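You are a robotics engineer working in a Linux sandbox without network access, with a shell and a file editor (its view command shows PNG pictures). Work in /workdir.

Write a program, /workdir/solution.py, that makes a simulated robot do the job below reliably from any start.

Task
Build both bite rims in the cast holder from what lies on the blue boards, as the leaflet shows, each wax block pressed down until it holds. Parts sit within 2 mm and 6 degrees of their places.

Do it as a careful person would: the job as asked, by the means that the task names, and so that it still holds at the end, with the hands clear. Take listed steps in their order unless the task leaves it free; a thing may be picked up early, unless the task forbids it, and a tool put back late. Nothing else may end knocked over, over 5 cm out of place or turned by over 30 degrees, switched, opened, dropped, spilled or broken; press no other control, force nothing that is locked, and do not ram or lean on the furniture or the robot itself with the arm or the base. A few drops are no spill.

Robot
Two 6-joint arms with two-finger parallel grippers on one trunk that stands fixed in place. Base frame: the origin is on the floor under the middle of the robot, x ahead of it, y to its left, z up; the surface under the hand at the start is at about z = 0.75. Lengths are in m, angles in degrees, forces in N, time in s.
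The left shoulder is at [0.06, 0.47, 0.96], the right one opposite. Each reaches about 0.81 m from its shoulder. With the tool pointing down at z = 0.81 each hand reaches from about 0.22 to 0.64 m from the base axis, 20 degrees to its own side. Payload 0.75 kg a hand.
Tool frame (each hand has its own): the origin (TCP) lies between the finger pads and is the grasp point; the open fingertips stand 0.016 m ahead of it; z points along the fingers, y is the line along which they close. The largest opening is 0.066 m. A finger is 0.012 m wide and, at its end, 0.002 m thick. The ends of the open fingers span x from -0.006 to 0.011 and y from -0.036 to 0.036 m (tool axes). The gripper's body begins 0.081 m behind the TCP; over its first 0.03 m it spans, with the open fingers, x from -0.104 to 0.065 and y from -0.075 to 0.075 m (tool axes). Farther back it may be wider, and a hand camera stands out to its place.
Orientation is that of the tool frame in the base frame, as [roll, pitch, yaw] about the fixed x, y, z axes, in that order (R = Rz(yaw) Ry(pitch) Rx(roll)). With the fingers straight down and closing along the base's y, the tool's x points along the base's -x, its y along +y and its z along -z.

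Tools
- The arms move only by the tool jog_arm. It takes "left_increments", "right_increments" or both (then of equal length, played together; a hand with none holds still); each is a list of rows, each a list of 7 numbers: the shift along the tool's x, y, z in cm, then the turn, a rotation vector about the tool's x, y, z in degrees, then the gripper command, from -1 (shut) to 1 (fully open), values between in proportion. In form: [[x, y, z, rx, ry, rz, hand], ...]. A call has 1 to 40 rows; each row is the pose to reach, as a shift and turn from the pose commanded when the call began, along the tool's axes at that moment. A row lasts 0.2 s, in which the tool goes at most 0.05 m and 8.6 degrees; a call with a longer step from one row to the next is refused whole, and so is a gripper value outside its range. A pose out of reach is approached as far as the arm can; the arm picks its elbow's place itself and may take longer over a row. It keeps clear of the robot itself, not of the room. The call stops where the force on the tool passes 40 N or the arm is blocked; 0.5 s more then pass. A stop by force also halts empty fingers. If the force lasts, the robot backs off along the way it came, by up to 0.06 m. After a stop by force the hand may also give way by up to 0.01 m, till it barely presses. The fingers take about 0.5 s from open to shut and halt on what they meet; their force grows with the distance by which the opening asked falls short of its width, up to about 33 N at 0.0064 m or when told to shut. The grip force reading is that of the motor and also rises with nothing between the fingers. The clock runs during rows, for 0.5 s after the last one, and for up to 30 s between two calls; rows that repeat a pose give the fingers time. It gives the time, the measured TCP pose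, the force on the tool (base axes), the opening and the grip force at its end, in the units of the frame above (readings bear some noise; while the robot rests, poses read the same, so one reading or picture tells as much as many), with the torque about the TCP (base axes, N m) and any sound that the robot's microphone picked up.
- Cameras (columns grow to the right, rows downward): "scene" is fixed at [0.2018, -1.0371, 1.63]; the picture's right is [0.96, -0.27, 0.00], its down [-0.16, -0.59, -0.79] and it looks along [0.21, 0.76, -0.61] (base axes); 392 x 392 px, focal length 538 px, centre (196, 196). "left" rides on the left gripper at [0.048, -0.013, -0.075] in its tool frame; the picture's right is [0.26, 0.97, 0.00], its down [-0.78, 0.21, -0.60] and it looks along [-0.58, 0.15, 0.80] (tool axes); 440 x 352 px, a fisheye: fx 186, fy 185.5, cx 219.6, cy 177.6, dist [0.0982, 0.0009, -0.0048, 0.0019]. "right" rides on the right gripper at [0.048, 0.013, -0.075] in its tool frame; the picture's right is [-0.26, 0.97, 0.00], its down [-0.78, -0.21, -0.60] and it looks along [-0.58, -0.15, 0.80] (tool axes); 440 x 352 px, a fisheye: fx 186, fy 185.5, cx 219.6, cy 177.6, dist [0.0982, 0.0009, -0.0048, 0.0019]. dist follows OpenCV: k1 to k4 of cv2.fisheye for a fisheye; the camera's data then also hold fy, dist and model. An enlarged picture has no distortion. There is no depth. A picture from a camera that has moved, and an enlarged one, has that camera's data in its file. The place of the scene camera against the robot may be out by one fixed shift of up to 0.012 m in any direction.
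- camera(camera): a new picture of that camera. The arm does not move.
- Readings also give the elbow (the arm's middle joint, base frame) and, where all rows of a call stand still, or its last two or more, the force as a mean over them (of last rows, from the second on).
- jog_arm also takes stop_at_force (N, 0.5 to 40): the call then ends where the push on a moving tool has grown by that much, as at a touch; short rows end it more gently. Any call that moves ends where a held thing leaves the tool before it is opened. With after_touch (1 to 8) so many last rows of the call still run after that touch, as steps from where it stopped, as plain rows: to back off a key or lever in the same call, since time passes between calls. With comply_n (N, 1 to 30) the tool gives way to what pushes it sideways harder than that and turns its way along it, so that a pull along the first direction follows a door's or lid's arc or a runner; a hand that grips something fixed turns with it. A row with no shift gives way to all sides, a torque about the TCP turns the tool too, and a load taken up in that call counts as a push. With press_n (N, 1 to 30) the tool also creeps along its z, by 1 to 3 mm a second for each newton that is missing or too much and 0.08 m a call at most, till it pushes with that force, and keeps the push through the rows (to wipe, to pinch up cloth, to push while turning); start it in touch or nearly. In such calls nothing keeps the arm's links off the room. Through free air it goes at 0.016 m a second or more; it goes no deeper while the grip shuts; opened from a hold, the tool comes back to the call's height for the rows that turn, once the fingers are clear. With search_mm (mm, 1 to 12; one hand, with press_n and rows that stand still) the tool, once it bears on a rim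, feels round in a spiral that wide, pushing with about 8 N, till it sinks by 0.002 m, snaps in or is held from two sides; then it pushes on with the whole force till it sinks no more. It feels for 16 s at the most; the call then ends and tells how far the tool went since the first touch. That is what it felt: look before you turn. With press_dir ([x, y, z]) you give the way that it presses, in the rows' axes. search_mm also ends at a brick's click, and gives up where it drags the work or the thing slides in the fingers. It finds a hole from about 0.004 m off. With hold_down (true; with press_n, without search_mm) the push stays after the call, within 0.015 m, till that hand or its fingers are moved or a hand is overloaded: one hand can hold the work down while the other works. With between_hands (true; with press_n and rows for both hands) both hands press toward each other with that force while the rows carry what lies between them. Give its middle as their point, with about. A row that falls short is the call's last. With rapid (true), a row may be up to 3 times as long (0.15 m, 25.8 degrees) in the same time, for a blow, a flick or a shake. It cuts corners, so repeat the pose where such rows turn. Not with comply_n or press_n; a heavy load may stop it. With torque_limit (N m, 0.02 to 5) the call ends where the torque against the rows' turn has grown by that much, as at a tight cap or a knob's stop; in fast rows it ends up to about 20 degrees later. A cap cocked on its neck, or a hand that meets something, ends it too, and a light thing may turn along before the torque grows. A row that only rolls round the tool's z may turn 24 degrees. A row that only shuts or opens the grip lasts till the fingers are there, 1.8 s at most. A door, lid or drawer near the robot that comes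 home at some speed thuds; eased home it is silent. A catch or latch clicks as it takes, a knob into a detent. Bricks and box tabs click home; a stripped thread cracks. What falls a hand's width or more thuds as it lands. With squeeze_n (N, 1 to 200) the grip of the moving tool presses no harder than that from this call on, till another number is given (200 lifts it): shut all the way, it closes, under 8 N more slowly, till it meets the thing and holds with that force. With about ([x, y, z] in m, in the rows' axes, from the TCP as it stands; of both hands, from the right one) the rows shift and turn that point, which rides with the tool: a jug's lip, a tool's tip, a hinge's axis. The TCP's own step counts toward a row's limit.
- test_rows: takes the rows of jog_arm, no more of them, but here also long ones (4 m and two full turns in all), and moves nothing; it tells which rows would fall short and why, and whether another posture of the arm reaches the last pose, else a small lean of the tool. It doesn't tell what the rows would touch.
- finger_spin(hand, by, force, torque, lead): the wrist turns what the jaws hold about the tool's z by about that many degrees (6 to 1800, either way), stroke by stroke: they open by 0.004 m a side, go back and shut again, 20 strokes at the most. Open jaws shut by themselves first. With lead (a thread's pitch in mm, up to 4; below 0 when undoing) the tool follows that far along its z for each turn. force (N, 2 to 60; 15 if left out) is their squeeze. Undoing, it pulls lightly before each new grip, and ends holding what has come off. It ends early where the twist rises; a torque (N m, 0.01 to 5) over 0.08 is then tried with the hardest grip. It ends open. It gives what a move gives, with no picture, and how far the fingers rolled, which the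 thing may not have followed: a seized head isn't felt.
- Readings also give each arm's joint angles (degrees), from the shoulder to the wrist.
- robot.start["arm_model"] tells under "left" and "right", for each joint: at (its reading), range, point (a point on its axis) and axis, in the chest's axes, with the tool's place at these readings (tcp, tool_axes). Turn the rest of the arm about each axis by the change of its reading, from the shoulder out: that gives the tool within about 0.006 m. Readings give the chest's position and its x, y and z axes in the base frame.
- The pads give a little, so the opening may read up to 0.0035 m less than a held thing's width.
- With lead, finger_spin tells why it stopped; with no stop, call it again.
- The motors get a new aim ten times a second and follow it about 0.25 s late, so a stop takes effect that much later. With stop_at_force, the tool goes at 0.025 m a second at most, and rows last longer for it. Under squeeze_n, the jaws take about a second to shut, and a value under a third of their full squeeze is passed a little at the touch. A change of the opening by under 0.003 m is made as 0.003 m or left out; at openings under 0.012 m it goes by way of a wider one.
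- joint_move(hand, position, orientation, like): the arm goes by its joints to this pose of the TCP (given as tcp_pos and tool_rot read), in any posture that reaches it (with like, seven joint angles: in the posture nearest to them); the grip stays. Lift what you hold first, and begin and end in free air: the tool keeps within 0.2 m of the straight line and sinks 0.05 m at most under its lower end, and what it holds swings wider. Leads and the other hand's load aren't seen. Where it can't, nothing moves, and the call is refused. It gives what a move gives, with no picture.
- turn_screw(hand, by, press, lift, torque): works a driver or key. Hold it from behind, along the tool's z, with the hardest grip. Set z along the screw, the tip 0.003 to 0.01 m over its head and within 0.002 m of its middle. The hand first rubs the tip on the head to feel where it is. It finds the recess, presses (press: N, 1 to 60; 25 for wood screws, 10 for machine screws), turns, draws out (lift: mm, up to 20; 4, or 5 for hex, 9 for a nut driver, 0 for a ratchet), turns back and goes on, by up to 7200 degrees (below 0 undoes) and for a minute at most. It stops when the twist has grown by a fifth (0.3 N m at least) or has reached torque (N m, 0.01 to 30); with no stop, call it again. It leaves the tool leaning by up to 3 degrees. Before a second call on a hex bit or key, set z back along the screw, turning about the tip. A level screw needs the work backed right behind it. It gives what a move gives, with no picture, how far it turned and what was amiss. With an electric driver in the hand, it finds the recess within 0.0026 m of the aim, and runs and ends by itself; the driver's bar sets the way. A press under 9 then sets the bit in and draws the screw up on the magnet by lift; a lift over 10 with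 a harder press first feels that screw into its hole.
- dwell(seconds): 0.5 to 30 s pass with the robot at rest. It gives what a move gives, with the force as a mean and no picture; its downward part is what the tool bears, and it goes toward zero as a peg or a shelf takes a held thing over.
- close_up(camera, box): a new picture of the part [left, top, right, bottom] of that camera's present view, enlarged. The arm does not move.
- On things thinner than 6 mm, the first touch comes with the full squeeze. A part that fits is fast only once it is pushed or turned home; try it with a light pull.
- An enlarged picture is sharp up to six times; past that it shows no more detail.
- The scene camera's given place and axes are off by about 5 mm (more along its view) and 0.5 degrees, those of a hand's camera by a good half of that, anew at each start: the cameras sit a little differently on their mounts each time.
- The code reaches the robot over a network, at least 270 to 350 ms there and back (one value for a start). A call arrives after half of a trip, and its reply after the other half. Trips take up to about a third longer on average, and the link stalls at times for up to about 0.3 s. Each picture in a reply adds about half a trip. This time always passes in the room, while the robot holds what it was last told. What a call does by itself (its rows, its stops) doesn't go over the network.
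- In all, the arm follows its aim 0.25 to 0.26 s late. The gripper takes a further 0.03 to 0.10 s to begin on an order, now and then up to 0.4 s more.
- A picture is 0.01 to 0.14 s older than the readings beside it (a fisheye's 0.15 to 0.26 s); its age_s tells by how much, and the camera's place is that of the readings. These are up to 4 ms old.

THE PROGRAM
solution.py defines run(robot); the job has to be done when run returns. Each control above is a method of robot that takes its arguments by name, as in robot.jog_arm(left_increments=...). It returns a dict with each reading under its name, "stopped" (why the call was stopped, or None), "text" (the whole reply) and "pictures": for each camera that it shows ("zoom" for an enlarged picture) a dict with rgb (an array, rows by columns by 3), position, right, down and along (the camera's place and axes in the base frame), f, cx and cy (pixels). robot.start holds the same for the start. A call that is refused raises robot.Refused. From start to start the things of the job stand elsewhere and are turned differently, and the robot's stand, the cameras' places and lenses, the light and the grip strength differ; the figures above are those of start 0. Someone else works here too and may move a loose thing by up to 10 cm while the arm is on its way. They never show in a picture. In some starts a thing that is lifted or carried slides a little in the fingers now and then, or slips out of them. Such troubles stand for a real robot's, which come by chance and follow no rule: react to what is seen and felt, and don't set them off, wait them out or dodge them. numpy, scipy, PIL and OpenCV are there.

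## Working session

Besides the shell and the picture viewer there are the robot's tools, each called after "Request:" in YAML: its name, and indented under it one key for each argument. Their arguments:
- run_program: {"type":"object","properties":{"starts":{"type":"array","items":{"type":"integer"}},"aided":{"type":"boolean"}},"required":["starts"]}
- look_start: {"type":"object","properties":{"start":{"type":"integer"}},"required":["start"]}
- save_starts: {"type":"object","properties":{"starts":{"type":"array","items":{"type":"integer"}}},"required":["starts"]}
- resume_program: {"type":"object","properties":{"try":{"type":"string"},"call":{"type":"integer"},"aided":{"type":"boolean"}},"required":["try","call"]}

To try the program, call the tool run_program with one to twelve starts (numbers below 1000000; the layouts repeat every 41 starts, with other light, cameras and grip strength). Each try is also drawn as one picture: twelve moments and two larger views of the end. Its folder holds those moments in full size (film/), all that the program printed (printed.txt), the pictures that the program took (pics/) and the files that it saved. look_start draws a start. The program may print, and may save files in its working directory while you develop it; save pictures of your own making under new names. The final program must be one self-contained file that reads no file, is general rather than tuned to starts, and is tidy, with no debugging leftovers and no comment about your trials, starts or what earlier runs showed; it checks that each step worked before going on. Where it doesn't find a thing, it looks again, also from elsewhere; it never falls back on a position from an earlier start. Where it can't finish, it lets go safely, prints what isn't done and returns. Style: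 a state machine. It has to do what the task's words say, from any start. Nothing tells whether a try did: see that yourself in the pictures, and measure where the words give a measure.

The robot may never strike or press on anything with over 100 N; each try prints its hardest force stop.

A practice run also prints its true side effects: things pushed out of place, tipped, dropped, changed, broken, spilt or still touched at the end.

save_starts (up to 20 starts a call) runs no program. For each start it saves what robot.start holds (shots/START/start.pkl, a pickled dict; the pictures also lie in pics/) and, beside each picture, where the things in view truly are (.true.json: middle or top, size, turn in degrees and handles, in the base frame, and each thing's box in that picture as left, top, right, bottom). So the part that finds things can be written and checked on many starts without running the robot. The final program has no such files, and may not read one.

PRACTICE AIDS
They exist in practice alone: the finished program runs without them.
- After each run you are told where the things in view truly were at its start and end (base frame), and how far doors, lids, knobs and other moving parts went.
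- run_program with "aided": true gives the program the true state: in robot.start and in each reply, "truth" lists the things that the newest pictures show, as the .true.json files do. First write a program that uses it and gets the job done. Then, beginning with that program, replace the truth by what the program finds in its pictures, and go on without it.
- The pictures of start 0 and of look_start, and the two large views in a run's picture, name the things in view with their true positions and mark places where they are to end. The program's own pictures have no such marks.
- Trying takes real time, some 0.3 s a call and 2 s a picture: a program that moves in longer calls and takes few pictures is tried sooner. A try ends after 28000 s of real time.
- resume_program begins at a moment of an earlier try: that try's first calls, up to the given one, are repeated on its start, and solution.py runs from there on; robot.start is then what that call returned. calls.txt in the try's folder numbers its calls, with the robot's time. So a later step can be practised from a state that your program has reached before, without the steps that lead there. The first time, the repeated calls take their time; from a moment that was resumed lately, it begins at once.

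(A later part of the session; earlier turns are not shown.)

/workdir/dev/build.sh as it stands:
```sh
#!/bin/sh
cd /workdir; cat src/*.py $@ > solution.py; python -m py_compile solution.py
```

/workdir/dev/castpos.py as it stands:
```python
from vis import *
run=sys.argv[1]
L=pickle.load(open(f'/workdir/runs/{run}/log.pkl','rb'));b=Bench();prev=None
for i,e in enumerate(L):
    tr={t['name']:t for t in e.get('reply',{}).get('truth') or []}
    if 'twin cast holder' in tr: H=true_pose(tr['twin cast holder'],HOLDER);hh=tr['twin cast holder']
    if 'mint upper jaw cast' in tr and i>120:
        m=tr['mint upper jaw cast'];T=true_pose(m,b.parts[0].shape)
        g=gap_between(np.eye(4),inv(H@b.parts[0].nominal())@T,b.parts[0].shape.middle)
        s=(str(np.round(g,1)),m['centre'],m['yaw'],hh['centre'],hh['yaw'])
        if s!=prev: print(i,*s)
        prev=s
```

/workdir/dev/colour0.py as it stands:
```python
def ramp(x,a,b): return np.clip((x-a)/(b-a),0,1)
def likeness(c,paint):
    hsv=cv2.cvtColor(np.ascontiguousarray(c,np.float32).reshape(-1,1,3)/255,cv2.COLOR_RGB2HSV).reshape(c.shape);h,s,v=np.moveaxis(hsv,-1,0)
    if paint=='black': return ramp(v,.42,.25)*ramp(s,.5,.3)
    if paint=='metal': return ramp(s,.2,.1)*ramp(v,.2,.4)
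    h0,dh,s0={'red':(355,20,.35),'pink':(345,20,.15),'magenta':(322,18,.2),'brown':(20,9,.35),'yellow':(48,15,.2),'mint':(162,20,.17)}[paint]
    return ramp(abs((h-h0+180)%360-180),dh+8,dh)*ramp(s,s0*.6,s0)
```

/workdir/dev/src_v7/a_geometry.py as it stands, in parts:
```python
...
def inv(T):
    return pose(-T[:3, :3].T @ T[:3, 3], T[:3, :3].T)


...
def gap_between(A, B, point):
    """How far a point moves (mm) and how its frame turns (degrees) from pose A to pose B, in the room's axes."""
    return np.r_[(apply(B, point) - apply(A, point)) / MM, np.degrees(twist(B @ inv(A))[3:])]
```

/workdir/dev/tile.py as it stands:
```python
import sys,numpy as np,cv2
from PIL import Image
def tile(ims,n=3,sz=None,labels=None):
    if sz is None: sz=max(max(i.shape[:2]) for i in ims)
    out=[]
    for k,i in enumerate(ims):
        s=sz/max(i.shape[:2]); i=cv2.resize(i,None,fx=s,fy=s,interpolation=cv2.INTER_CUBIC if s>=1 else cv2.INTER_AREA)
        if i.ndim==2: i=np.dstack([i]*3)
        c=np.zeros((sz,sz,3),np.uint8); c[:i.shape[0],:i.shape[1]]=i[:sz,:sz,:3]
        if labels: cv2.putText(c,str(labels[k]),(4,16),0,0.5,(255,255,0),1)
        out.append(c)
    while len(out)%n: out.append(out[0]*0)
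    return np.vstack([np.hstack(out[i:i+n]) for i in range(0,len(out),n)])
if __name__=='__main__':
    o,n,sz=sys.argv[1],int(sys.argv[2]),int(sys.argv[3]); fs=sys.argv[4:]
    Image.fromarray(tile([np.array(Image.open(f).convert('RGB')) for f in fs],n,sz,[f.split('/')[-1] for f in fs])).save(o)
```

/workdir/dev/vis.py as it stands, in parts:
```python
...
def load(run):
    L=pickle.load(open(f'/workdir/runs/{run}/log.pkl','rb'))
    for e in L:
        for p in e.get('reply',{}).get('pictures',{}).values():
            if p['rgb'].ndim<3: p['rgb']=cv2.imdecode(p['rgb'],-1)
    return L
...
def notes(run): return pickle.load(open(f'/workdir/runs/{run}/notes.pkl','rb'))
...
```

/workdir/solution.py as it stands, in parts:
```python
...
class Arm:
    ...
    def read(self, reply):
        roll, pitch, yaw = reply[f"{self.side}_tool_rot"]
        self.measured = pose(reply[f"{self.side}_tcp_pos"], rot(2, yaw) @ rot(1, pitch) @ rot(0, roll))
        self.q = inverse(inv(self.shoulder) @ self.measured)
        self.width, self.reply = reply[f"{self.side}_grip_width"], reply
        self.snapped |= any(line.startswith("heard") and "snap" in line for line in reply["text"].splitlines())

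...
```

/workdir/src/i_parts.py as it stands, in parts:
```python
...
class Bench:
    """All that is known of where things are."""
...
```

```bash
cd /workdir/dev; for r in 124 132 102; do echo == $r; grep -B1 "done release" ../runs/027_start$r/trace.txt | grep -v '^--' | sed 's/.*err\[/err[/' | cut -c1-150; done; cat > castpos2.py <<'E'
from vis import *
run=sys.argv[1]
N=pickle.load(open(f'/workdir/runs/{run}/notes.pkl','rb'));b=Bench()
for n in N:
    if n['at_holder']:
        s=''
        for k in (0,1,5,6):
            p=b.parts[k]
            if n['built'][k+1]: s+=' %s'%gap_between(np.eye(4),inv(p.seat)@n['offsets'][k+1],p.shape.middle)[[0,1,5]].round(1)
        print(n['n'],b.parts[n['part']].name[:10],s)
E
OMP_NUM_THREADS=1 python castpos2.py 027_start124 | awk 'NR%2==0'; OMP_NUM_THREADS=1 python castpos.py 027_start102
```

```text
== 124
err[-2.2  1.0  0.1] 
 143  293 done release mint cast [526.2 -10.9 773.5]
err[-2.2  2.2  0.3] 
 184  398 done release upper baseplate [527.6  -9.4 782.6]
err[-2.4  1.3  0.6] 
 243  550 done release curved block [534.7  -0.7 793.6]
err[-2.5  2.0  0.3] 
 287  649 done release first red block [533.6 -33.0 793.6]
err[-2.4  2.2  0.0] 
 324  735 done release second red block [503.4  -9.5 793.1]
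err[-2.4  2.0 -0.1] 
 350  788 done release yellow cast [ 453.3   41.3  778.0]
err[-1.9  1.2  0.2] 
 407  930 done release lower baseplate [ 452.2   37.8  782.4]
err[-2.5  1.1  0.4] 
 431  986 done release first pink block [ 461.8   20.8  793.4]
err[-2.7  1.7 -0.1] 
 456 1048 done release second pink block [ 430.3   43.8  793.1]
== 132
err[-0.5  0.3  0.9] 
 150  311 done release mint cast [ 534.3   72.0  774.2]
err[-0.7 -0.2  0.2] 
 188  398 done release upper baseplate [ 533.2   73.5  782.5]
err[-1.0  0.3  0.2] 
 213  466 done release curved block [ 534.1   84.9  793.3]
err[-0.6 -0.3  0.6] 
 257  566 done release first red block [ 552.2   55.1  793.6]
err[-0.7 -0.2  0.2] 
 285  643 done release second red block [ 512.9   60.2  793.2]
err[-1.0 -0.2  0.3] 
 307  701 done release yellow cast [ 444.2   78.3  778.3]
err[ 0.2 -0.8  0.3] 
 353  825 done release lower baseplate [ 444.4   74.9  782.4]
err[-0.2 -0.6  0.1] 
 381  882 done release first pink block [ 462.4   65.6  793.1]
err[-0.8 -0.5  0.0] 
 409  951 done release second pink block [ 423.3   67.7  793.0]
== 102
err[ 0.4  2.1  0.9] 
 120  252 done release mint cast [ 488.7    8.5  774.0]
err[ 0.3  2.2 -0.4] 
 170  370 done release upper baseplate [ 487.6    7.5  781.9]
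err[ 0.3  2.0  0.4] 
 204  454 done release curved block [485.9  -4.7 793.3]
err[ 0.2  2.6  0.2] 
 247  558 done release first red block [ 473.1   26.5  793.1]
err[ 0.6  2.1 -0.4] 
 345  793 done release second red block [ 510.9   17.3  792.6]
err[ 0.2  2.3  0.5] 
 446 1013 done release yellow cast [545.3 -43.2 778.6]
err[ 0.0  2.4  0.2] 
 480 1097 done release lower baseplate [545.3 -39.1 782.5]
err[ 0.1  2.4 -0.0] 
 533 1239 done release first pink block [528.9 -26.1 793.1]
err[-0.0  2.2 -0.2] 
 573 1326 done release second pink block [565.9 -38.1 792.9]
137 mint cast 
174 upper base  [0.6 0.3 0.1]
184 upper base  [ 0.6  0.7 -0.2]
230 curved blo  [ 0.6  0.7 -0.2] [-0.7 -0.1  0.5]
235 curved blo  [ 0.6  0.7 -0.2] [-1.7 -0.4 -2.7]
269 first red   [ 0.6  0.7 -0.2] [-0.2 -1.3 -1.7]
275 first red   [ 0.6  0.7 -0.2] [-0.2 -1.  -1.9]
281 first red   [ 0.6  0.7 -0.2] [-0.3 -0.4  0. ]
308 second red  [ 0.6  0.7 -0.2] [-0.2 -0.3  0.1]
316 second red  [ 0.6  0.7 -0.2] [ 0.1 -0.5 -0.2]
324 second red  [ 0.6  0.7 -0.2] [-0.6 -1.  -0.7]
344 yellow cas  [ 0.6  0.7 -0.2] [-0.6 -1.  -0.7]
383 lower base  [ 0.6  0.7 -0.2] [-0.6 -1.  -0.7] [-0.   1.  -0.3]
389 lower base  [ 0.6  0.7 -0.2] [-0.6 -1.  -0.7] [-0.6  2.3 -0.1]
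401 lower base  [ 0.6  0.7 -0.2] [-0.6 -1.  -0.7] [-1.   2.2 -0. ]
419 first pink  [ 0.6  0.7 -0.2] [-0.6 -1.  -0.7] [-0.2  1.  -0.3] [0.1 0.  0.6]
424 first pink  [ 0.6  0.7 -0.2] [-0.6 -1.  -0.7] [-0.2  1.  -0.3] [ 0.6 -0.3  0.1]
443 second pin  [ 0.6  0.7 -0.2] [-0.6 -1.  -0.7] [-0.2  1.  -0.3] [ 1.  -0.3  0.2]
449 second pin  [ 0.6  0.7 -0.2] [-0.6 -1.  -0.7] [-0.2  1.  -0.3] [ 0.5 -0.9 -1. ]
462 upper base  [ 0.5  0.2 -1. ] [-0.6 -1.  -0.7] [-0.2  1.  -0.3] [ 0.8  0.6 -1.3]
121 [ 0.4  0.4 -0.3  0.   0.   0. ] [0.489, 0.007, 0.773] -15.0 [0.532, -0.005, 0.758] -15.0
166 [-0.6  0.1 -0.3  0.   0.   0. ] [0.488, 0.007, 0.773] -15.0 [0.532, -0.005, 0.758] -15.0
191 [ 0.6 -0.6 -0.3  0.   0.   1. ] [0.489, 0.006, 0.773] -14.0 [0.532, -0.005, 0.758] -15.0
194 [ 0.6 -0.6 -0.3  0.   0.   0. ] [0.489, 0.006, 0.773] -15.0 [0.532, -0.005, 0.758] -15.0
195 [ 0.6 -0.6 -0.3  0.   0.   1. ] [0.489, 0.006, 0.773] -14.0 [0.532, -0.005, 0.758] -15.0
197 [ 0.6 -0.6 -0.3  0.   0.   0. ] [0.489, 0.006, 0.773] -15.0 [0.532, -0.005, 0.758] -15.0
200 [ 0.6 -0.6  0.7  0.   0.   0. ] [0.489, 0.006, 0.774] -15.0 [0.532, -0.005, 0.758] -15.0
202 [ 0.6 -0.6 -0.3  0.   0.   0. ] [0.489, 0.006, 0.773] -15.0 [0.532, -0.005, 0.758] -15.0
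337 [ 0.6 -0.6 -0.3  0.   0.   1. ] [0.489, 0.006, 0.773] -14.0 [0.532, -0.005, 0.758] -15.0
352 [ 0.8  1.8 -0.3  0.   0.   0. ] [0.482, 0.0, 0.773] -16.0 [0.524, -0.014, 0.758] -16.0
353 [ 0.4  1.2 -0.3  0.   0.   0. ] [0.474, -0.006, 0.773] -18.0 [0.516, -0.021, 0.758] -18.0
354 [ 1.   0.9 -0.3  0.   0.   0. ] [0.464, -0.012, 0.773] -20.0 [0.505, -0.028, 0.758] -20.0
355 [ 1.   0.9 -0.3  0.   0.  -1. ] [0.461, -0.013, 0.773] -21.0 [0.502, -0.029, 0.758] -20.0
356 [ 0.7  1.9 -0.3  0.   0.  -1. ] [0.461, -0.013, 0.773] -21.0 [0.502, -0.03, 0.758] -20.0
```

```bash
cd /workdir; python - <<'E'
import glob
doc='''"""Builds both bite rims in the cast holder: for each a cast, a baseplate on it, and wax blocks pressed onto that.

The hand cameras find the things by fitting their shapes to edges, and views of the holder calibrate the soft arms.
`Job` is the state machine:

    prepare -> calibrate -> survey -> choose
    choose -> approach -> grasp -> carry -> align -> lower (or touch -> press) -> release -> choose
    choose -> adjust -> review -> choose        where a pocket is hard to reach
    carry -> set_down -> choose                 where a part needs another hold
    any setback -> recover -> carry, search, survey or choose
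    choose -> review -> finish                  when all is built
"""
'''
for f in sorted(glob.glob('src/*.py')):
    s=open(f).read().strip('\n')+'\n'
    s=(doc+s if not s.startswith('"""') else s) if '0_head' in f else ('\n' if 'a_geo' in f else '\n\n')+s
    open(f,'w').write(s)
E
sh dev/build.sh; python dev/lint.py; head -30 solution.py; grep -n -B3 "^# -----" solution.py | cut -c1-100 | head -80; grep -n -i "truth\|open(\|debug\|trial" solution.py; cp -r src dev/src_v7b; md5sum solution.py
```

```text
unused local owner in loft
unused local profile in swept
unused local centre in swept
unused local out in swept
unused local turn in fingers_shape
unused local colours in painted
unused local triangles in fit
unused local opening in fingertips
unused local point in jacobian
unused local T in jacobian
unused local opening in clearance
unused local grip in play
unused local turn in line
unused local points in lambda
unused local rims in guess_holder
unused local shape in best_fit
unused local arm in residuals
unused local z in arch_grips
unused local width in arch_grips
unused local cost in arch_grips
unused local T in twins
unused local base in bars
unused local hovers in bars
unused local shape in bars
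unused local grips in bars
unused local rolling in bars
unused local roll in bars
unused local thing in riders
unused local widths in observe
unused local part in genexpr
unused local holds in seat_costs
unused local present in best_hold
unused local loyalty in best_hold
unused globals {'run'}
unused methods/attrs set()
long lines [] lines 1990
"""Builds both bite rims in the cast holder: for each a cast, a baseplate on it, and wax blocks pressed onto that.

The hand cameras find the things by fitting their shapes to edges, and views of the holder calibrate the soft arms.
`Job` is the state machine:

    prepare -> calibrate -> survey -> choose
    choose -> approach -> grasp -> carry -> align -> lower (or touch -> press) -> release -> choose
    choose -> adjust -> review -> choose        where a pocket is hard to reach
    carry -> set_down -> choose                 where a part needs another hold
    any setback -> recover -> carry, search, survey or choose
    choose -> review -> finish                  when all is built
"""
import collections
import contextlib
import functools
import itertools
import math
from dataclasses import dataclass, field

import cv2
import numpy as np
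from scipy.optimize import least_squares

# ------------------------------------------------------------------ geometry

MM = 1e-3
UP = np.array([0.0, 0.0, 1.0])


def rot(axis, degrees):
21-import numpy as np
22-from scipy.optimize import least_squares
23-
24:# ------------------------------------------------------------------ geometry
--
121-    return np.r_[(apply(B, point) - apply(A, point)) / MM, np.degrees(twist(B @ inv(A))[3:])]
122-
123-
124:# ------------------------------------------------------------------ meshes
--
236-        return (points[..., 2:] < heights[cell[..., 1], cell[..., 0]] + 0.5 * MM * self.MARGINS)
237-
238-
239:# ------------------------------------------------------------------ the things of the job
--
343-HOLDER = holder_shape()
344-
345-
346:# ------------------------------------------------------------------ pictures
--
411-                         borderMode=cv2.BORDER_REPLICATE)
412-
413-
414:# ------------------------------------------------------------------ fitting shapes to edges
--
556-    return outlines
557-
558-
559:# ------------------------------------------------------------------ arms
--
849-        return T if np.isfinite(cost) else None
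850-
851-
852:# ------------------------------------------------------------------ finding things
--
962-            yield body.score * (inside - 0.5 * ring), shape.rolled(T, -90) if shape.straight and
963-
964-
965:# ------------------------------------------------------------------ calibration
--
1014-    sighting.fingers = body.T if body.score > 0.5 else None
1015-
1016-
1017:# ------------------------------------------------------------------ the parts and how to hold 
--
1137-    return [mint, upper, curved, *bars("red", 24, upper, (15, 3)), yellow, lower, *bars("pink",
1138-
1139-
1140:# ------------------------------------------------------------------ what is where
--
1421-                    self.floor.account_for(part)
1422-
1423-
1424:# ------------------------------------------------------------------ planning
--
1598-        return [None, *self.stages][costs.argmin()]
1599-
1600-
1601:# ------------------------------------------------------------------ the job
4b149f82e6482f104ec7be963e2b9415  solution.py
```

Request:
run_program:
  starts: [31,32,33,34,35,36,37,38,39,40]
  aided: false

```text
start 31: the program ran to its end; ended at 1079 s after 467 calls; force stops 0; side effects: none; picture: runs/028_start31/film.png
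truly, at the start (base frame, m): twin cast holder middle [0.454, 0.071, 0.758], turned -87.0 degrees; mint upper jaw cast middle [0.313, 0.494, 0.761], turned -79.0 degrees; upper baseplate middle [0.358, 0.018, 0.755], turned 6.0 degrees; yellow lower jaw cast middle [0.261, 0.017, 0.766], turned -61.0 degrees; lower baseplate middle [0.449, -0.258, 0.763], turned 141.0 degrees; curved wax block middle [0.427, 0.398, 0.76], turned 132.0 degrees; straight red wax block middle [0.272, 0.2, 0.764], turned 169.0 degrees; straight red wax block middle [0.362, 0.095, 0.756], turned -95.0 degrees; straight pink wax block middle [0.256, -0.184, 0.756], turned 9.0 degrees; straight pink wax block middle [0.328, -0.171, 0.764], turned -143.0 degrees; right bite rim board middle [0.372, -0.166, 0.754], turned -94.0 degrees; yellow note middle [0.692, -0.282, 1.027], turned -90.0 degrees; white plastic dish middle [0.705, -0.264, 1.067], turned -90.0 degrees; black phone middle [0.713, -0.13, 0.829], turned -46.0 degrees; left bite rim board middle [0.362, 0.29, 0.754], turned -95.0 degrees; beige note middle [0.693, -0.397, 1.012], turned -90.0 degrees
truly, at the end (base frame, m): twin cast holder middle [0.454, 0.071, 0.758], turned -87.0 degrees; mint upper jaw cast middle [0.452, 0.116, 0.773], turned -87.0 degrees; upper baseplate middle [0.45, 0.117, 0.782], turned -87.0 degrees; yellow lower jaw cast middle [0.457, 0.026, 0.778], turned -87.0 degrees; lower baseplate middle [0.459, 0.026, 0.782], turned -87.0 degrees; curved wax block middle [0.439, 0.116, 0.793], turned -87.0 degrees; straight red wax block middle [0.466, 0.098, 0.793], turned -87.0 degrees; straight red wax block middle [0.464, 0.137, 0.793], turned 93.0 degrees; straight pink wax block middle [0.467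, 0.045, 0.793], turned -87.0 degrees; straight pink wax block middle [0.468, 0.006, 0.793], turned 93.0 degrees; left bite rim board middle [0.362, 0.29, 0.754], turned -95.0 degrees; kitchen scale tare button middle [0.544, 0.525, 0.769], slid to -0.0 (shut 0.0, open 0.002); green mixing bowl middle [0.58, 0.41, 0.788], turned -90.0 degrees; mint cast with wax rim middle [0.583, -0.487, 0.766], turned -88.0 degrees; cream note middle [0.685, -0.478, 1.012], turned -90.0 degrees; brass flame snuffer middle [0.527, 0.242, 0.756], turned -100.0 degrees
truly, parts that move: kitchen scale tare button slides from 0 (shut) to 2 (open) mm: -0 at the start, -0 to -0 on the way, -0 at the end; tooth case lid turns from 0 (shut) to 150 (open) degrees: -0 at the start, -0 to -0 on the way, -0 at the end; articulator upper arm turns from 0 (shut) to 115 (open) degrees: -0 at the start, -0 to -0 on the way, -0 at the end; second bench drawer unit drawer slides from 0 (shut) to 495 (open) mm: 0 at the start, 0 to 0 on the way, 0 at the end
Both bite rims are built.

start 32: the program ran to its end; ended at 1041 s after 472 calls; force stops 0; side effects: none; picture: runs/028_start32/film.png
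truly, at the start (base frame, m): twin cast holder middle [0.537, -0.091, 0.758], turned 40.0 degrees; mint upper jaw cast middle [0.405, 0.15, 0.769], turned 114.0 degrees; upper baseplate middle [0.436, 0.273, 0.758], turned 124.0 degrees; yellow lower jaw cast middle [0.348, -0.288, 0.774], turned 74.0 degrees; lower baseplate middle [0.367, -0.138, 0.755], turned -117.0 degrees; curved wax block middle [0.413, -0.06, 0.756], turned 91.0 degrees; straight red wax block middle [0.353, 0.233, 0.764], turned -135.0 degrees; straight red wax block middle [0.386, 0.076, 0.764], turned 171.0 degrees; straight pink wax block middle [0.482, -0.452, 0.756], turned -70.0 degrees; straight pink wax block middle [0.368, -0.376, 0.764], turned -86.0 degrees; left bite rim board middle [0.417, 0.141, 0.754], turned -102.0 degrees; right bite rim board middle [0.415, -0.3, 0.754], turned -90.0 degrees; brass flame snuffer middle [0.577, 0.092, 0.756], turned -100.0 degrees; yellow note middle [0.742, -0.432, 1.027], turned -90.0 degrees; white plastic dish middle [0.755, -0.414, 1.067], turned -90.0 degrees; green mixing bowl middle [0.63, 0.26, 0.788], turned -90.0 degrees
truly, at the end (base frame, m): twin cast holder middle [0.51, -0.08, 0.758], turned 58.0 degrees; mint upper jaw cast middle [0.487, -0.118, 0.773], turned 59.0 degrees; upper baseplate middle [0.488, -0.119, 0.782], turned 59.0 degrees; yellow lower jaw cast middle [0.533, -0.041, 0.778], turned 58.0 degrees; lower baseplate middle [0.53, -0.04, 0.782], turned 58.0 degrees; curved wax block middle [0.498, -0.124, 0.793], turned 57.0 degrees; straight red wax block middle [0.485, -0.094, 0.793], turned 59.0 degrees; straight red wax block middle [0.465, -0.128, 0.793], turned 59.0 degrees; straight pink wax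 block middle [0.513, -0.052, 0.793], turned 59.0 degrees; straight pink wax block middle [0.533, -0.019, 0.793], turned -122.0 degrees; right bite rim board middle [0.415, -0.3, 0.754], turned -90.0 degrees; left bite rim board middle [0.417, 0.141, 0.754], turned -102.0 degrees; mint cast with wax rim middle [0.632, -0.638, 0.766], turned -88.0 degrees; yellow note middle [0.742, -0.432, 1.027], turned -90.0 degrees; green mixing bowl middle [0.63, 0.26, 0.788], turned -90.0 degrees; beige note middle [0.743, -0.547, 1.012], turned -90.0 degrees
truly, parts that move: top bench drawer unit drawer slides from 0 (shut) to 495 (open) mm: 0 at the start, 0 to 0 on the way, 0 at the end; kitchen scale tare button slides from 0 (shut) to 2 (open) mm: -0 at the start, -0 to -0 on the way, -0 at the end; tooth case lid turns from 0 (shut) to 150 (open) degrees: -0 at the start, -0 to -0 on the way, -0 at the end; tooth case lid turns from 0 (shut) to 150 (open) degrees: -0 at the start, -0 to -0 on the way, -0 at the end; tooth case lid turns from 0 (shut) to 150 (open) degrees: -0 at the start, -0 to -0 on the way, -0 at the end; articulator upper arm turns from 0 (shut) to 115 (open) degrees: -0 at the start, -0 to -0 on the way, -0 at the end
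Setback in approach: the upper baseplate is not where it was expected
Both bite rims are built.

start 33: the program ran to its end; ended at 1090 s after 505 calls; force stops 0; side effects: none; picture: runs/028_start33/film.png
truly, at the start (base frame, m): twin cast holder middle [0.534, 0.016, 0.758], turned 44.0 degrees; mint upper jaw cast middle [0.366, 0.243, 0.769], turned -135.0 degrees; upper baseplate middle [0.342, 0.062, 0.755], turned -103.0 degrees; yellow lower jaw cast middle [0.381, -0.265, 0.774], turned 86.0 degrees; lower baseplate middle [0.425, -0.351, 0.755], turned 13.0 degrees; curved wax block middle [0.414, 0.157, 0.76], turned -161.0 degrees; straight red wax block middle [0.39, 0.431, 0.756], turned -150.0 degrees; straight red wax block middle [0.469, 0.395, 0.756], turned 55.0 degrees; straight pink wax block middle [0.402, -0.057, 0.756], turned 137.0 degrees; straight pink wax block middle [0.345, -0.192, 0.764], turned 64.0 degrees; right bite rim board middle [0.433, -0.196, 0.754], turned -91.0 degrees; left bite rim board middle [0.433, 0.269, 0.754], turned -92.0 degrees; brass flame snuffer middle [0.577, 0.192, 0.756], turned -100.0 degrees; green mixing bowl middle [0.63, 0.36, 0.788], turned -90.0 degrees; plaster mixing spatula middle [0.683, 0.241, 0.755], turned -28.0 degrees
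truly, at the end (base frame, m): twin cast holder middle [0.534, 0.016, 0.758], turned 44.0 degrees; mint upper jaw cast middle [0.501, -0.015, 0.773], turned 44.0 degrees; upper baseplate middle [0.502, -0.016, 0.782], turned 44.0 degrees; yellow lower jaw cast middle [0.566, 0.048, 0.778], turned 45.0 degrees; lower baseplate middle [0.563, 0.051, 0.782], turned 45.0 degrees; curved wax block middle [0.51, -0.024, 0.793], turned 45.0 degrees; straight red wax block middle [0.506, 0.009, 0.793], turned -136.0 degrees; straight red wax block middle [0.478, -0.019, 0.793], turned 44.0 degrees; straight pink wax block middle [0.543, 0.043, 0.793], turned 43.0 degrees; straight pink wax block middle [0.571, 0.07, 0.793], turned 45.0 degrees; left bite rim board middle [0.433, 0.269, 0.754], turned -92.0 degrees; kitchen scale tare button middle [0.594, 0.475, 0.769], slid to -0.0 (shut 0.0, open 0.002); right bite rim board middle [0.433, -0.196, 0.754], turned -91.0 degrees; green mixing bowl middle [0.63, 0.36, 0.788], turned -90.0 degrees; mint cast with wax rim middle [0.632, -0.538, 0.766], turned -88.0 degrees; cream note middle [0.735, -0.528, 1.012], turned -90.0 degrees
truly, parts that move: kitchen scale tare button slides from 0 (shut) to 2 (open) mm: -0 at the start, -0 to -0 on the way, -0 at the end; top bench drawer unit drawer slides from 0 (shut) to 495 (open) mm: 0 at the start, 0 to 0 on the way, 0 at the end; articulator upper arm turns from 0 (shut) to 115 (open) degrees: -0 at the start, -0 to -0 on the way, -0 at the end; second bench drawer unit drawer slides from 0 (shut) to 495 (open) mm: 0 at the start, 0 to 0 on the way, 0 at the end
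Setback in approach: the upper baseplate is not where it was expected
Both bite rims are built.

start 34: the program ran to its end; ended at 1047 s after 463 calls; force stops 0; side effects: none; picture: runs/028_start34/film.png
truly, at the start (base frame, m): twin cast holder middle [0.538, -0.076, 0.758], turned -158.0 degrees; mint upper jaw cast middle [0.466, 0.101, 0.769], turned -77.0 degrees; upper baseplate middle [0.333, -0.06, 0.755], turned -138.0 degrees; yellow lower jaw cast middle [0.531, -0.34, 0.771], turned -159.0 degrees; lower baseplate middle [0.424, -0.451, 0.755], turned 52.0 degrees; curved wax block middle [0.316, 0.05, 0.759], turned -100.0 degrees; straight red wax block middle [0.36, 0.146, 0.764], turned -2.0 degrees; straight red wax block middle [0.41, -0.042, 0.756], turned 151.0 degrees; straight pink wax block middle [0.406, 0.046, 0.762], turned -172.0 degrees; straight pink wax block middle [0.292, -0.303, 0.756], turned -3.0 degrees; left bite rim board middle [0.413, 0.153, 0.754], turned -82.0 degrees; brass flame snuffer middle [0.577, 0.092, 0.756], turned -100.0 degrees; right bite rim board middle [0.413, -0.284, 0.754], turned -90.0 degrees; plaster mixing spatula middle [0.683, 0.141, 0.755], turned -28.0 degrees; green mixing bowl middle [0.63, 0.26, 0.788], turned -90.0 degrees; yellow note middle [0.742, -0.432, 1.027], turned -90.0 degrees
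truly, at the end (base frame, m): twin cast holder middle [0.507, -0.095, 0.758], turned -175.0 degrees; mint upper jaw cast middle [0.552, -0.092, 0.773], turned -176.0 degrees; upper baseplate middle [0.553, -0.09, 0.782], turned -176.0 degrees; yellow lower jaw cast middle [0.462, -0.1, 0.778], turned -175.0 degrees; lower baseplate middle [0.462, -0.104, 0.782], turned -176.0 degrees; curved wax block middle [0.552, -0.079, 0.793], turned -174.0 degrees; straight red wax block middle [0.534, -0.106, 0.793], turned 5.0 degrees; straight red wax block middle [0.573, -0.104, 0.793], turned -175.0 degrees; straight pink wax block middle [0.482, -0.11, 0.793], turned 6.0 degrees; straight pink wax block middle [0.443, -0.113, 0.793], turned -175.0 degrees; right bite rim board middle [0.413, -0.284, 0.754], turned -90.0 degrees; left bite rim board middle [0.413, 0.154, 0.754], turned -82.0 degrees; mint cast with wax rim middle [0.633, -0.637, 0.766], turned -88.0 degrees; yellow note middle [0.742, -0.432, 1.027], turned -90.0 degrees; beige note middle [0.743, -0.547, 1.012], turned -90.0 degrees
truly, parts that move: kitchen scale tare button slides from 0 (shut) to 2 (open) mm: -0 at the start, -0 to -0 on the way, -0 at the end; top bench drawer unit drawer slides from 0 (shut) to 495 (open) mm: 0 at the start, 0 to 0 on the way, 0 at the end; tooth case lid turns from 0 (shut) to 150 (open) degrees: -0 at the start, -0 to -0 on the way, -0 at the end; articulator upper arm turns from 0 (shut) to 115 (open) degrees: -0 at the start, -0 to -0 on the way, -0 at the end; second bench drawer unit drawer slides from 0 (shut) to 495 (open) mm: 0 at the start, 0 to 0 on the way, 0 at the end
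Both bite rims are built.

start 35: the program ran to its end; ended at 1170 s after 498 calls; force stops 0; side effects: none; picture: runs/028_start35/film.png
truly, at the start (base frame, m): twin cast holder middle [0.515, 0.104, 0.758], turned -10.0 degrees; mint upper jaw cast middle [0.365, 0.141, 0.761], turned -31.0 degrees; upper baseplate middle [0.495, 0.492, 0.755], turned -118.0 degrees; yellow lower jaw cast middle [0.429, -0.002, 0.766], turned -175.0 degrees; lower baseplate middle [0.585, -0.189, 0.763], turned 180.0 degrees; curved wax block middle [0.37, 0.386, 0.762], turned -80.0 degrees; straight red wax block middle [0.359, 0.285, 0.755], turned -59.0 degrees; straight red wax block middle [0.424, 0.347, 0.764], turned 93.0 degrees; straight pink wax block middle [0.534, -0.197, 0.764], turned 143.0 degrees; straight pink wax block middle [0.365, -0.27, 0.756], turned -26.0 degrees; left bite rim board middle [0.465, 0.3, 0.754], turned -90.0 degrees; right bite rim board middle [0.531, -0.169, 0.754], turned -87.0 degrees; brass flame snuffer middle [0.627, 0.242, 0.756], turned -100.0 degrees; green mixing bowl middle [0.68, 0.41, 0.788], turned -90.0 degrees; plaster mixing spatula middle [0.733, 0.291, 0.755], turned -28.0 degrees
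truly, at the end (base frame, m): twin cast holder middle [0.484, 0.111, 0.758], turned 4.0 degrees; mint upper jaw cast middle [0.439, 0.108, 0.773], turned 4.0 degrees; upper baseplate middle [0.44, 0.107, 0.782], turned 4.0 degrees; yellow lower jaw cast middle [0.528, 0.114, 0.778], turned 4.0 degrees; lower baseplate middle [0.527, 0.117, 0.782], turned 3.0 degrees; curved wax block middle [0.441, 0.096, 0.793], turned 4.0 degrees; straight red wax block middle [0.42, 0.12, 0.793], turned -177.0 degrees; straight red wax block middle [0.458, 0.123, 0.793], turned 5.0 degrees; straight pink wax block middle [0.546, 0.126, 0.793], turned -176.0 degrees; straight pink wax block middle [0.507, 0.124, 0.793], turned -176.0 degrees; left bite rim board middle [0.465, 0.3, 0.754], turned -90.0 degrees; kitchen scale tare button middle [0.644, 0.525, 0.769], slid to -0.0 (shut 0.0, open 0.002); green mixing bowl middle [0.68, 0.41, 0.788], turned -90.0 degrees; mint cast with wax rim middle [0.683, -0.487, 0.766], turned -88.0 degrees
truly, parts that move: kitchen scale tare button slides from 0 (shut) to 2 (open) mm: -0 at the start, -0 to -0 on the way, -0 at the end; top bench drawer unit drawer slides from 0 (shut) to 495 (open) mm: 0 at the start, 0 to 0 on the way, 0 at the end; tooth case lid turns from 0 (shut) to 150 (open) degrees: -0 at the start, -0 to -0 on the way, -0 at the end; articulator upper arm turns from 0 (shut) to 115 (open) degrees: -0 at the start, -0 to -0 on the way, -0 at the end; second bench drawer unit drawer slides from 0 (shut) to 495 (open) mm: 0 at the start, 0 to 0 on the way, 0 at the end
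Setback in approach: the second red block is not where it was expected
Both bite rims are built.

start 36: the program ran to its end; ended at 917 s after 407 calls; force stops 0; side effects: none; picture: runs/028_start36/film.png
truly, at the start (base frame, m): twin cast holder middle [0.437, 0.075, 0.758], turned -90.0 degrees; mint upper jaw cast middle [0.329, 0.085, 0.761], turned 135.0 degrees; upper baseplate middle [0.358, 0.295, 0.763], turned 131.0 degrees; yellow lower jaw cast middle [0.504, -0.147, 0.771], turned -70.0 degrees; lower baseplate middle [0.321, -0.298, 0.759], turned 110.0 degrees; curved wax block middle [0.434, 0.469, 0.756], turned 131.0 degrees; straight red wax block middle [0.353, 0.458, 0.756], turned -110.0 degrees; straight red wax block middle [0.422, -0.041, 0.756], turned 101.0 degrees; straight pink wax block middle [0.274, -0.003, 0.756], turned -52.0 degrees; straight pink wax block middle [0.326, -0.014, 0.756], turned -8.0 degrees; right bite rim board middle [0.387, -0.174, 0.754], turned -85.0 degrees; left bite rim board middle [0.374, 0.292, 0.754], turned -85.0 degrees; brass flame snuffer middle [0.527, 0.242, 0.756], turned -100.0 degrees; black phone middle [0.713, -0.13, 0.829], turned -46.0 degrees; green mixing bowl middle [0.58, 0.41, 0.788], turned -90.0 degrees; plaster mixing spatula middle [0.633, 0.291, 0.755], turned -28.0 degrees
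truly, at the end (base frame, m): twin cast holder middle [0.437, 0.075, 0.758], turned -90.0 degrees; mint upper jaw cast middle [0.437, 0.121, 0.773], turned -90.0 degrees; upper baseplate middle [0.435, 0.121, 0.782], turned -90.0 degrees; yellow lower jaw cast middle [0.437, 0.03, 0.778], turned -90.0 degrees; lower baseplate middle [0.44, 0.03, 0.782], turned -90.0 degrees; curved wax block middle [0.424, 0.121, 0.793], turned -91.0 degrees; straight red wax block middle [0.45, 0.14, 0.793], turned 91.0 degrees; straight red wax block middle [0.45, 0.101, 0.793], turned 89.0 degrees; straight pink wax block middle [0.448, 0.05, 0.793], turned 89.0 degrees; straight pink wax block middle [0.449, 0.011, 0.793], turned 90.0 degrees; left bite rim board middle [0.374, 0.292, 0.754], turned -85.0 degrees; kitchen scale tare button middle [0.544, 0.525, 0.769], slid to -0.0 (shut 0.0, open 0.002); green mixing bowl middle [0.58, 0.41, 0.788], turned -90.0 degrees; mint cast with wax rim middle [0.582, -0.488, 0.766], turned -88.0 degrees; cream note middle [0.685, -0.478, 1.012], turned -90.0 degrees; right bite rim board middle [0.387, -0.174, 0.754], turned -85.0 degrees
truly, parts that move: kitchen scale tare button slides from 0 (shut) to 2 (open) mm: -0 at the start, -0 to -0 on the way, -0 at the end; tooth case lid turns from 0 (shut) to 150 (open) degrees: -0 at the start, -0 to -0 on the way, -0 at the end; top bench drawer unit drawer slides from 0 (shut) to 495 (open) mm: 0 at the start, 0 to 0 on the way, 0 at the end; articulator upper arm turns from 0 (shut) to 115 (open) degrees: -0 at the start, -0 to -0 on the way, -0 at the end
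Setback in approach: the mint cast is not where it was expected
Both bite rims are built.

start 37: the program ran to its end; ended at 911 s after 392 calls; force stops 0; side effects: none; picture: runs/028_start37/film.png
truly, at the start (base frame, m): twin cast holder middle [0.436, 0.077, 0.758], turned -146.0 degrees; mint upper jaw cast middle [0.563, 0.417, 0.766], turned -31.0 degrees; upper baseplate middle [0.558, 0.257, 0.763], turned 93.0 degrees; yellow lower jaw cast middle [0.645, -0.09, 0.766], turned -123.0 degrees; lower baseplate middle [0.392, -0.16, 0.763], turned 87.0 degrees; curved wax block middle [0.366, 0.375, 0.762], turned -149.0 degrees; straight red wax block middle [0.451, 0.413, 0.755], turned 104.0 degrees; straight red wax block middle [0.467, 0.228, 0.764], turned 140.0 degrees; straight pink wax block middle [0.58, 0.044, 0.756], turned -81.0 degrees; straight pink wax block middle [0.537, -0.132, 0.764], turned 165.0 degrees; left bite rim board middle [0.465, 0.3, 0.754], turned -90.0 degrees; brass flame snuffer middle [0.627, 0.242, 0.756], turned -100.0 degrees; right bite rim board middle [0.46, -0.197, 0.754], turned -89.0 degrees; green mixing bowl middle [0.68, 0.41, 0.788], turned -90.0 degrees; plaster mixing spatula middle [0.733, 0.291, 0.755], turned -28.0 degrees
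truly, at the end (base frame, m): twin cast holder middle [0.436, 0.077, 0.758], turned -146.0 degrees; mint upper jaw cast middle [0.472, 0.102, 0.773], turned -146.0 degrees; upper baseplate middle [0.471, 0.104, 0.782], turned -145.0 degrees; yellow lower jaw cast middle [0.399, 0.052, 0.778], turned -146.0 degrees; lower baseplate middle [0.4, 0.049, 0.782], turned -146.0 degrees; curved wax block middle [0.465, 0.113, 0.793], turned -146.0 degrees; straight red wax block middle [0.496, 0.103, 0.793], turned -145.0 degrees; straight red wax block middle [0.464, 0.08, 0.793], turned -145.0 degrees; straight pink wax block middle [0.421, 0.053, 0.793], turned 34.0 degrees; straight pink wax block middle [0.389, 0.032, 0.793], turned -145.0 degrees; left bite rim board middle [0.465, 0.3, 0.754], turned -90.0 degrees; right bite rim board middle [0.46, -0.197, 0.754], turned -89.0 degrees; kitchen scale tare button middle [0.644, 0.525, 0.769], slid to -0.0 (shut 0.0, open 0.002); green mixing bowl middle [0.68, 0.41, 0.788], turned -90.0 degrees
truly, parts that move: kitchen scale tare button slides from 0 (shut) to 2 (open) mm: -0 at the start, -0 to -0 on the way, -0 at the end; top bench drawer unit drawer slides from 0 (shut) to 495 (open) mm: 0 at the start, 0 to 0 on the way, 0 at the end; tooth case lid turns from 0 (shut) to 150 (open) degrees: -0 at the start, -0 to -0 on the way, -0 at the end; articulator upper arm turns from 0 (shut) to 115 (open) degrees: -0 at the start, -0 to -0 on the way, -0 at the end; second bench drawer unit drawer slides from 0 (shut) to 495 (open) mm: 0 at the start, 0 to 0 on the way, 0 at the end
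Setback in release: the first red block is not in its place
Both bite rims are built.

start 38: the program ran to its end; ended at 920 s after 414 calls; force stops 0; side effects: none; picture: runs/028_start38/film.png
truly, at the start (base frame, m): twin cast holder middle [0.533, 0.12, 0.758], turned 132.0 degrees; mint upper jaw cast middle [0.49, 0.497, 0.761], turned 174.0 degrees; upper baseplate middle [0.449, 0.384, 0.763], turned -117.0 degrees; yellow lower jaw cast middle [0.349, 0.094, 0.766], turned 24.0 degrees; lower baseplate middle [0.361, -0.059, 0.763], turned 61.0 degrees; curved wax block middle [0.518, 0.345, 0.76], turned 51.0 degrees; straight red wax block middle [0.322, 0.372, 0.764], turned 9.0 degrees; straight red wax block middle [0.412, 0.548, 0.756], turned 22.0 degrees; straight pink wax block middle [0.343, 0.186, 0.756], turned 77.0 degrees; straight pink wax block middle [0.538, -0.031, 0.756], turned 164.0 degrees; right bite rim board middle [0.396, -0.104, 0.754], turned -90.0 degrees; left bite rim board middle [0.41, 0.352, 0.754], turned -101.0 degrees; brass flame snuffer middle [0.577, 0.292, 0.756], turned -100.0 degrees; green mixing bowl middle [0.63, 0.46, 0.788], turned -90.0 degrees; plaster mixing spatula middle [0.683, 0.341, 0.755], turned -28.0 degrees; kitchen scale tare button middle [0.594, 0.575, 0.769], slid to -0.0 (shut 0.0, open 0.002)
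truly, at the end (base frame, m): twin cast holder middle [0.523, 0.137, 0.758], turned 115.0 degrees; mint upper jaw cast middle [0.541, 0.097, 0.773], turned 116.0 degrees; upper baseplate middle [0.542, 0.098, 0.782], turned 116.0 degrees; yellow lower jaw cast middle [0.504, 0.178, 0.778], turned 116.0 degrees; lower baseplate middle [0.501, 0.176, 0.782], turned 116.0 degrees; curved wax block middle [0.552, 0.103, 0.793], turned 115.0 degrees; straight red wax block middle [0.52, 0.109, 0.793], turned -65.0 degrees; straight red wax block middle [0.537, 0.074, 0.793], turned 116.0 degrees; straight pink wax block middle [0.485, 0.19, 0.793], turned 116.0 degrees; straight pink wax block middle [0.502, 0.155, 0.793], turned 115.0 degrees; left bite rim board middle [0.41, 0.353, 0.754], turned -100.0 degrees; kitchen scale tare button middle [0.594, 0.575, 0.769], slid to -0.0 (shut 0.0, open 0.002); green mixing bowl middle [0.63, 0.46, 0.788], turned -90.0 degrees; brass flame snuffer middle [0.577, 0.292, 0.756], turned -100.0 degrees; mint cast with wax rim middle [0.633, -0.437, 0.766], turned -88.0 degrees; steel wax spatula middle [0.627, -0.576, 0.754], turned 94.0 degrees
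truly, parts that move: kitchen scale tare button slides from 0 (shut) to 2 (open) mm: -0 at the start, -0 to -0 on the way, -0 at the end; top bench drawer unit drawer slides from 0 (shut) to 495 (open) mm: 0 at the start, 0 to 0 on the way, 0 at the end; articulator upper arm turns from 0 (shut) to 115 (open) degrees: -0 at the start, -0 to -0 on the way, -0 at the end; second bench drawer unit drawer slides from 0 (shut) to 495 (open) mm: 0 at the start, 0 to 0 on the way, 0 at the end
Both bite rims are built.

start 39: the program ran to its end; ended at 1134 s after 498 calls; force stops 0; side effects: none; picture: runs/028_start39/film.png
truly, at the start (base frame, m): twin cast holder middle [0.451, -0.03, 0.758], turned -174.0 degrees; mint upper jaw cast middle [0.366, 0.133, 0.767], turned -9.0 degrees; upper baseplate middle [0.363, 0.404, 0.755], turned -145.0 degrees; yellow lower jaw cast middle [0.26, -0.104, 0.772], turned -8.0 degrees; lower baseplate middle [0.349, -0.385, 0.755], turned 61.0 degrees; curved wax block middle [0.274, 0.198, 0.764], turned 36.0 degrees; straight red wax block middle [0.447, 0.075, 0.756], turned 126.0 degrees; straight red wax block middle [0.265, 0.253, 0.764], turned 2.0 degrees; straight pink wax block middle [0.566, -0.125, 0.756], turned -104.0 degrees; straight pink wax block middle [0.468, -0.136, 0.761], turned -135.0 degrees; right bite rim board middle [0.365, -0.2, 0.754], turned -90.0 degrees; left bite rim board middle [0.345, 0.245, 0.754], turned -90.0 degrees; brass flame snuffer middle [0.527, 0.192, 0.756], turned -100.0 degrees; plaster mixing spatula middle [0.633, 0.241, 0.755], turned -28.0 degrees; green mixing bowl middle [0.58, 0.36, 0.788], turned -90.0 degrees; yellow note middle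 [0.692, -0.332, 1.027], turned -90.0 degrees
truly, at the end (base frame, m): twin cast holder middle [0.451, -0.03, 0.758], turned -174.0 degrees; mint upper jaw cast middle [0.495, -0.026, 0.773], turned -174.0 degrees; upper baseplate middle [0.495, -0.025, 0.782], turned -174.0 degrees; yellow lower jaw cast middle [0.405, -0.036, 0.778], turned -175.0 degrees; lower baseplate middle [0.405, -0.039, 0.782], turned -175.0 degrees; curved wax block middle [0.494, -0.014, 0.793], turned -173.0 degrees; straight red wax block middle [0.516, -0.038, 0.793], turned 6.0 degrees; straight red wax block middle [0.477, -0.042, 0.793], turned -173.0 degrees; straight pink wax block middle [0.426, -0.045, 0.793], turned 5.0 degrees; straight pink wax block middle [0.387, -0.049, 0.793], turned 5.0 degrees; left bite rim board middle [0.345, 0.245, 0.754], turned -90.0 degrees; kitchen scale tare button middle [0.544, 0.475, 0.769], slid to -0.0 (shut 0.0, open 0.002); green mixing bowl middle [0.58, 0.36, 0.788], turned -90.0 degrees; right bite rim board middle [0.365, -0.2, 0.754], turned -90.0 degrees; mint cast with wax rim middle [0.582, -0.538, 0.766], turned -88.0 degrees; cream note middle [0.685, -0.528, 1.012], turned -90.0 degrees
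truly, parts that move: kitchen scale tare button slides from 0 (shut) to 2 (open) mm: -0 at the start, -0 to -0 on the way, -0 at the end; tooth case lid turns from 0 (shut) to 150 (open) degrees: -0 at the start, -0 to -0 on the way, -0 at the end; articulator upper arm turns from 0 (shut) to 115 (open) degrees: -0 at the start, -0 to -0 on the way, -0 at the end
Setback in align: the curved block has slid in the fingers
Setback in align: the curved block has slid in the fingers
Setback in align: the curved block has slid in the fingers
Setback in grasp: the right arm was stopped: out of reach
Both bite rims are built.

start 40: the program ran to its end; ended at 1142 s after 489 calls; force stops 0; side effects: none; picture: runs/028_start40/film.png
truly, at the start (base frame, m): twin cast holder middle [0.505, -0.084, 0.758], turned -92.0 degrees; mint upper jaw cast middle [0.459, 0.341, 0.761], turned -160.0 degrees; upper baseplate middle [0.456, 0.102, 0.763], turned -90.0 degrees; yellow lower jaw cast middle [0.352, -0.049, 0.766], turned -127.0 degrees; lower baseplate middle [0.452, -0.403, 0.762], turned 26.0 degrees; curved wax block middle [0.373, 0.337, 0.756], turned 160.0 degrees; straight red wax block middle [0.322, 0.159, 0.764], turned -171.0 degrees; straight red wax block middle [0.322, 0.325, 0.756], turned 2.0 degrees; straight pink wax block middle [0.617, -0.232, 0.756], turned -139.0 degrees; straight pink wax block middle [0.387, -0.252, 0.764], turned -40.0 degrees; left bite rim board middle [0.415, 0.15, 0.754], turned -90.0 degrees; right bite rim board middle [0.395, -0.3, 0.754], turned -88.0 degrees; yellow note middle [0.742, -0.432, 1.027], turned -90.0 degrees; white plastic dish middle [0.755, -0.414, 1.067], turned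 -90.0 degrees; brass flame snuffer middle [0.577, 0.092, 0.756], turned -100.0 degrees; beige note middle [0.743, -0.547, 1.012], turned -90.0 degrees
truly, at the end (base frame, m): twin cast holder middle [0.505, -0.084, 0.758], turned -92.0 degrees; mint upper jaw cast middle [0.507, -0.04, 0.773], turned -92.0 degrees; upper baseplate middle [0.505, -0.04, 0.782], turned -92.0 degrees; yellow lower jaw cast middle [0.503, -0.129, 0.778], turned -91.0 degrees; lower baseplate middle [0.506, -0.13, 0.782], turned -91.0 degrees; curved wax block middle [0.494, -0.04, 0.793], turned -95.0 degrees; straight red wax block middle [0.52, -0.061, 0.793], turned 87.0 degrees; straight pink wax block middle [0.514, -0.111, 0.793], turned -92.0 degrees; straight pink wax block middle [0.513, -0.15, 0.793], turned 88.0 degrees; right bite rim board middle [0.395, -0.3, 0.754], turned -88.0 degrees; kitchen scale tare button middle [0.594, 0.375, 0.769], slid to -0.0 (shut 0.0, open 0.002); left bite rim board middle [0.415, 0.15, 0.754], turned -90.0 degrees; mint cast with wax rim middle [0.633, -0.637, 0.766], turned -88.0 degrees; green mixing bowl middle [0.63, 0.26, 0.788], turned -90.0 degrees; yellow note middle [0.742, -0.432, 1.027], turned -90.0 degrees; beige note middle [0.743, -0.547, 1.012], turned -90.0 degrees
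truly, parts that move: kitchen scale tare button slides from 0 (shut) to 2 (open) mm: -0 at the start, -0 to -0 on the way, -0 at the end; top bench drawer unit drawer slides from 0 (shut) to 495 (open) mm: 0 at the start, 0 to 0 on the way, 0 at the end; tooth case lid turns from 0 (shut) to 150 (open) degrees: -0 at the start, -0 to -0 on the way, -0 at the end; articulator upper arm turns from 0 (shut) to 115 (open) degrees: -0 at the start, -0 to -0 on the way, -0 at the end; second bench drawer unit drawer slides from 0 (shut) to 495 (open) mm: 0 at the start, 0 to 0 on the way, 0 at the end
Setback in grasp: the first pink block is not where it was expected
Setback in choose: the second pink block has not been found
Both bite rims are built.
```

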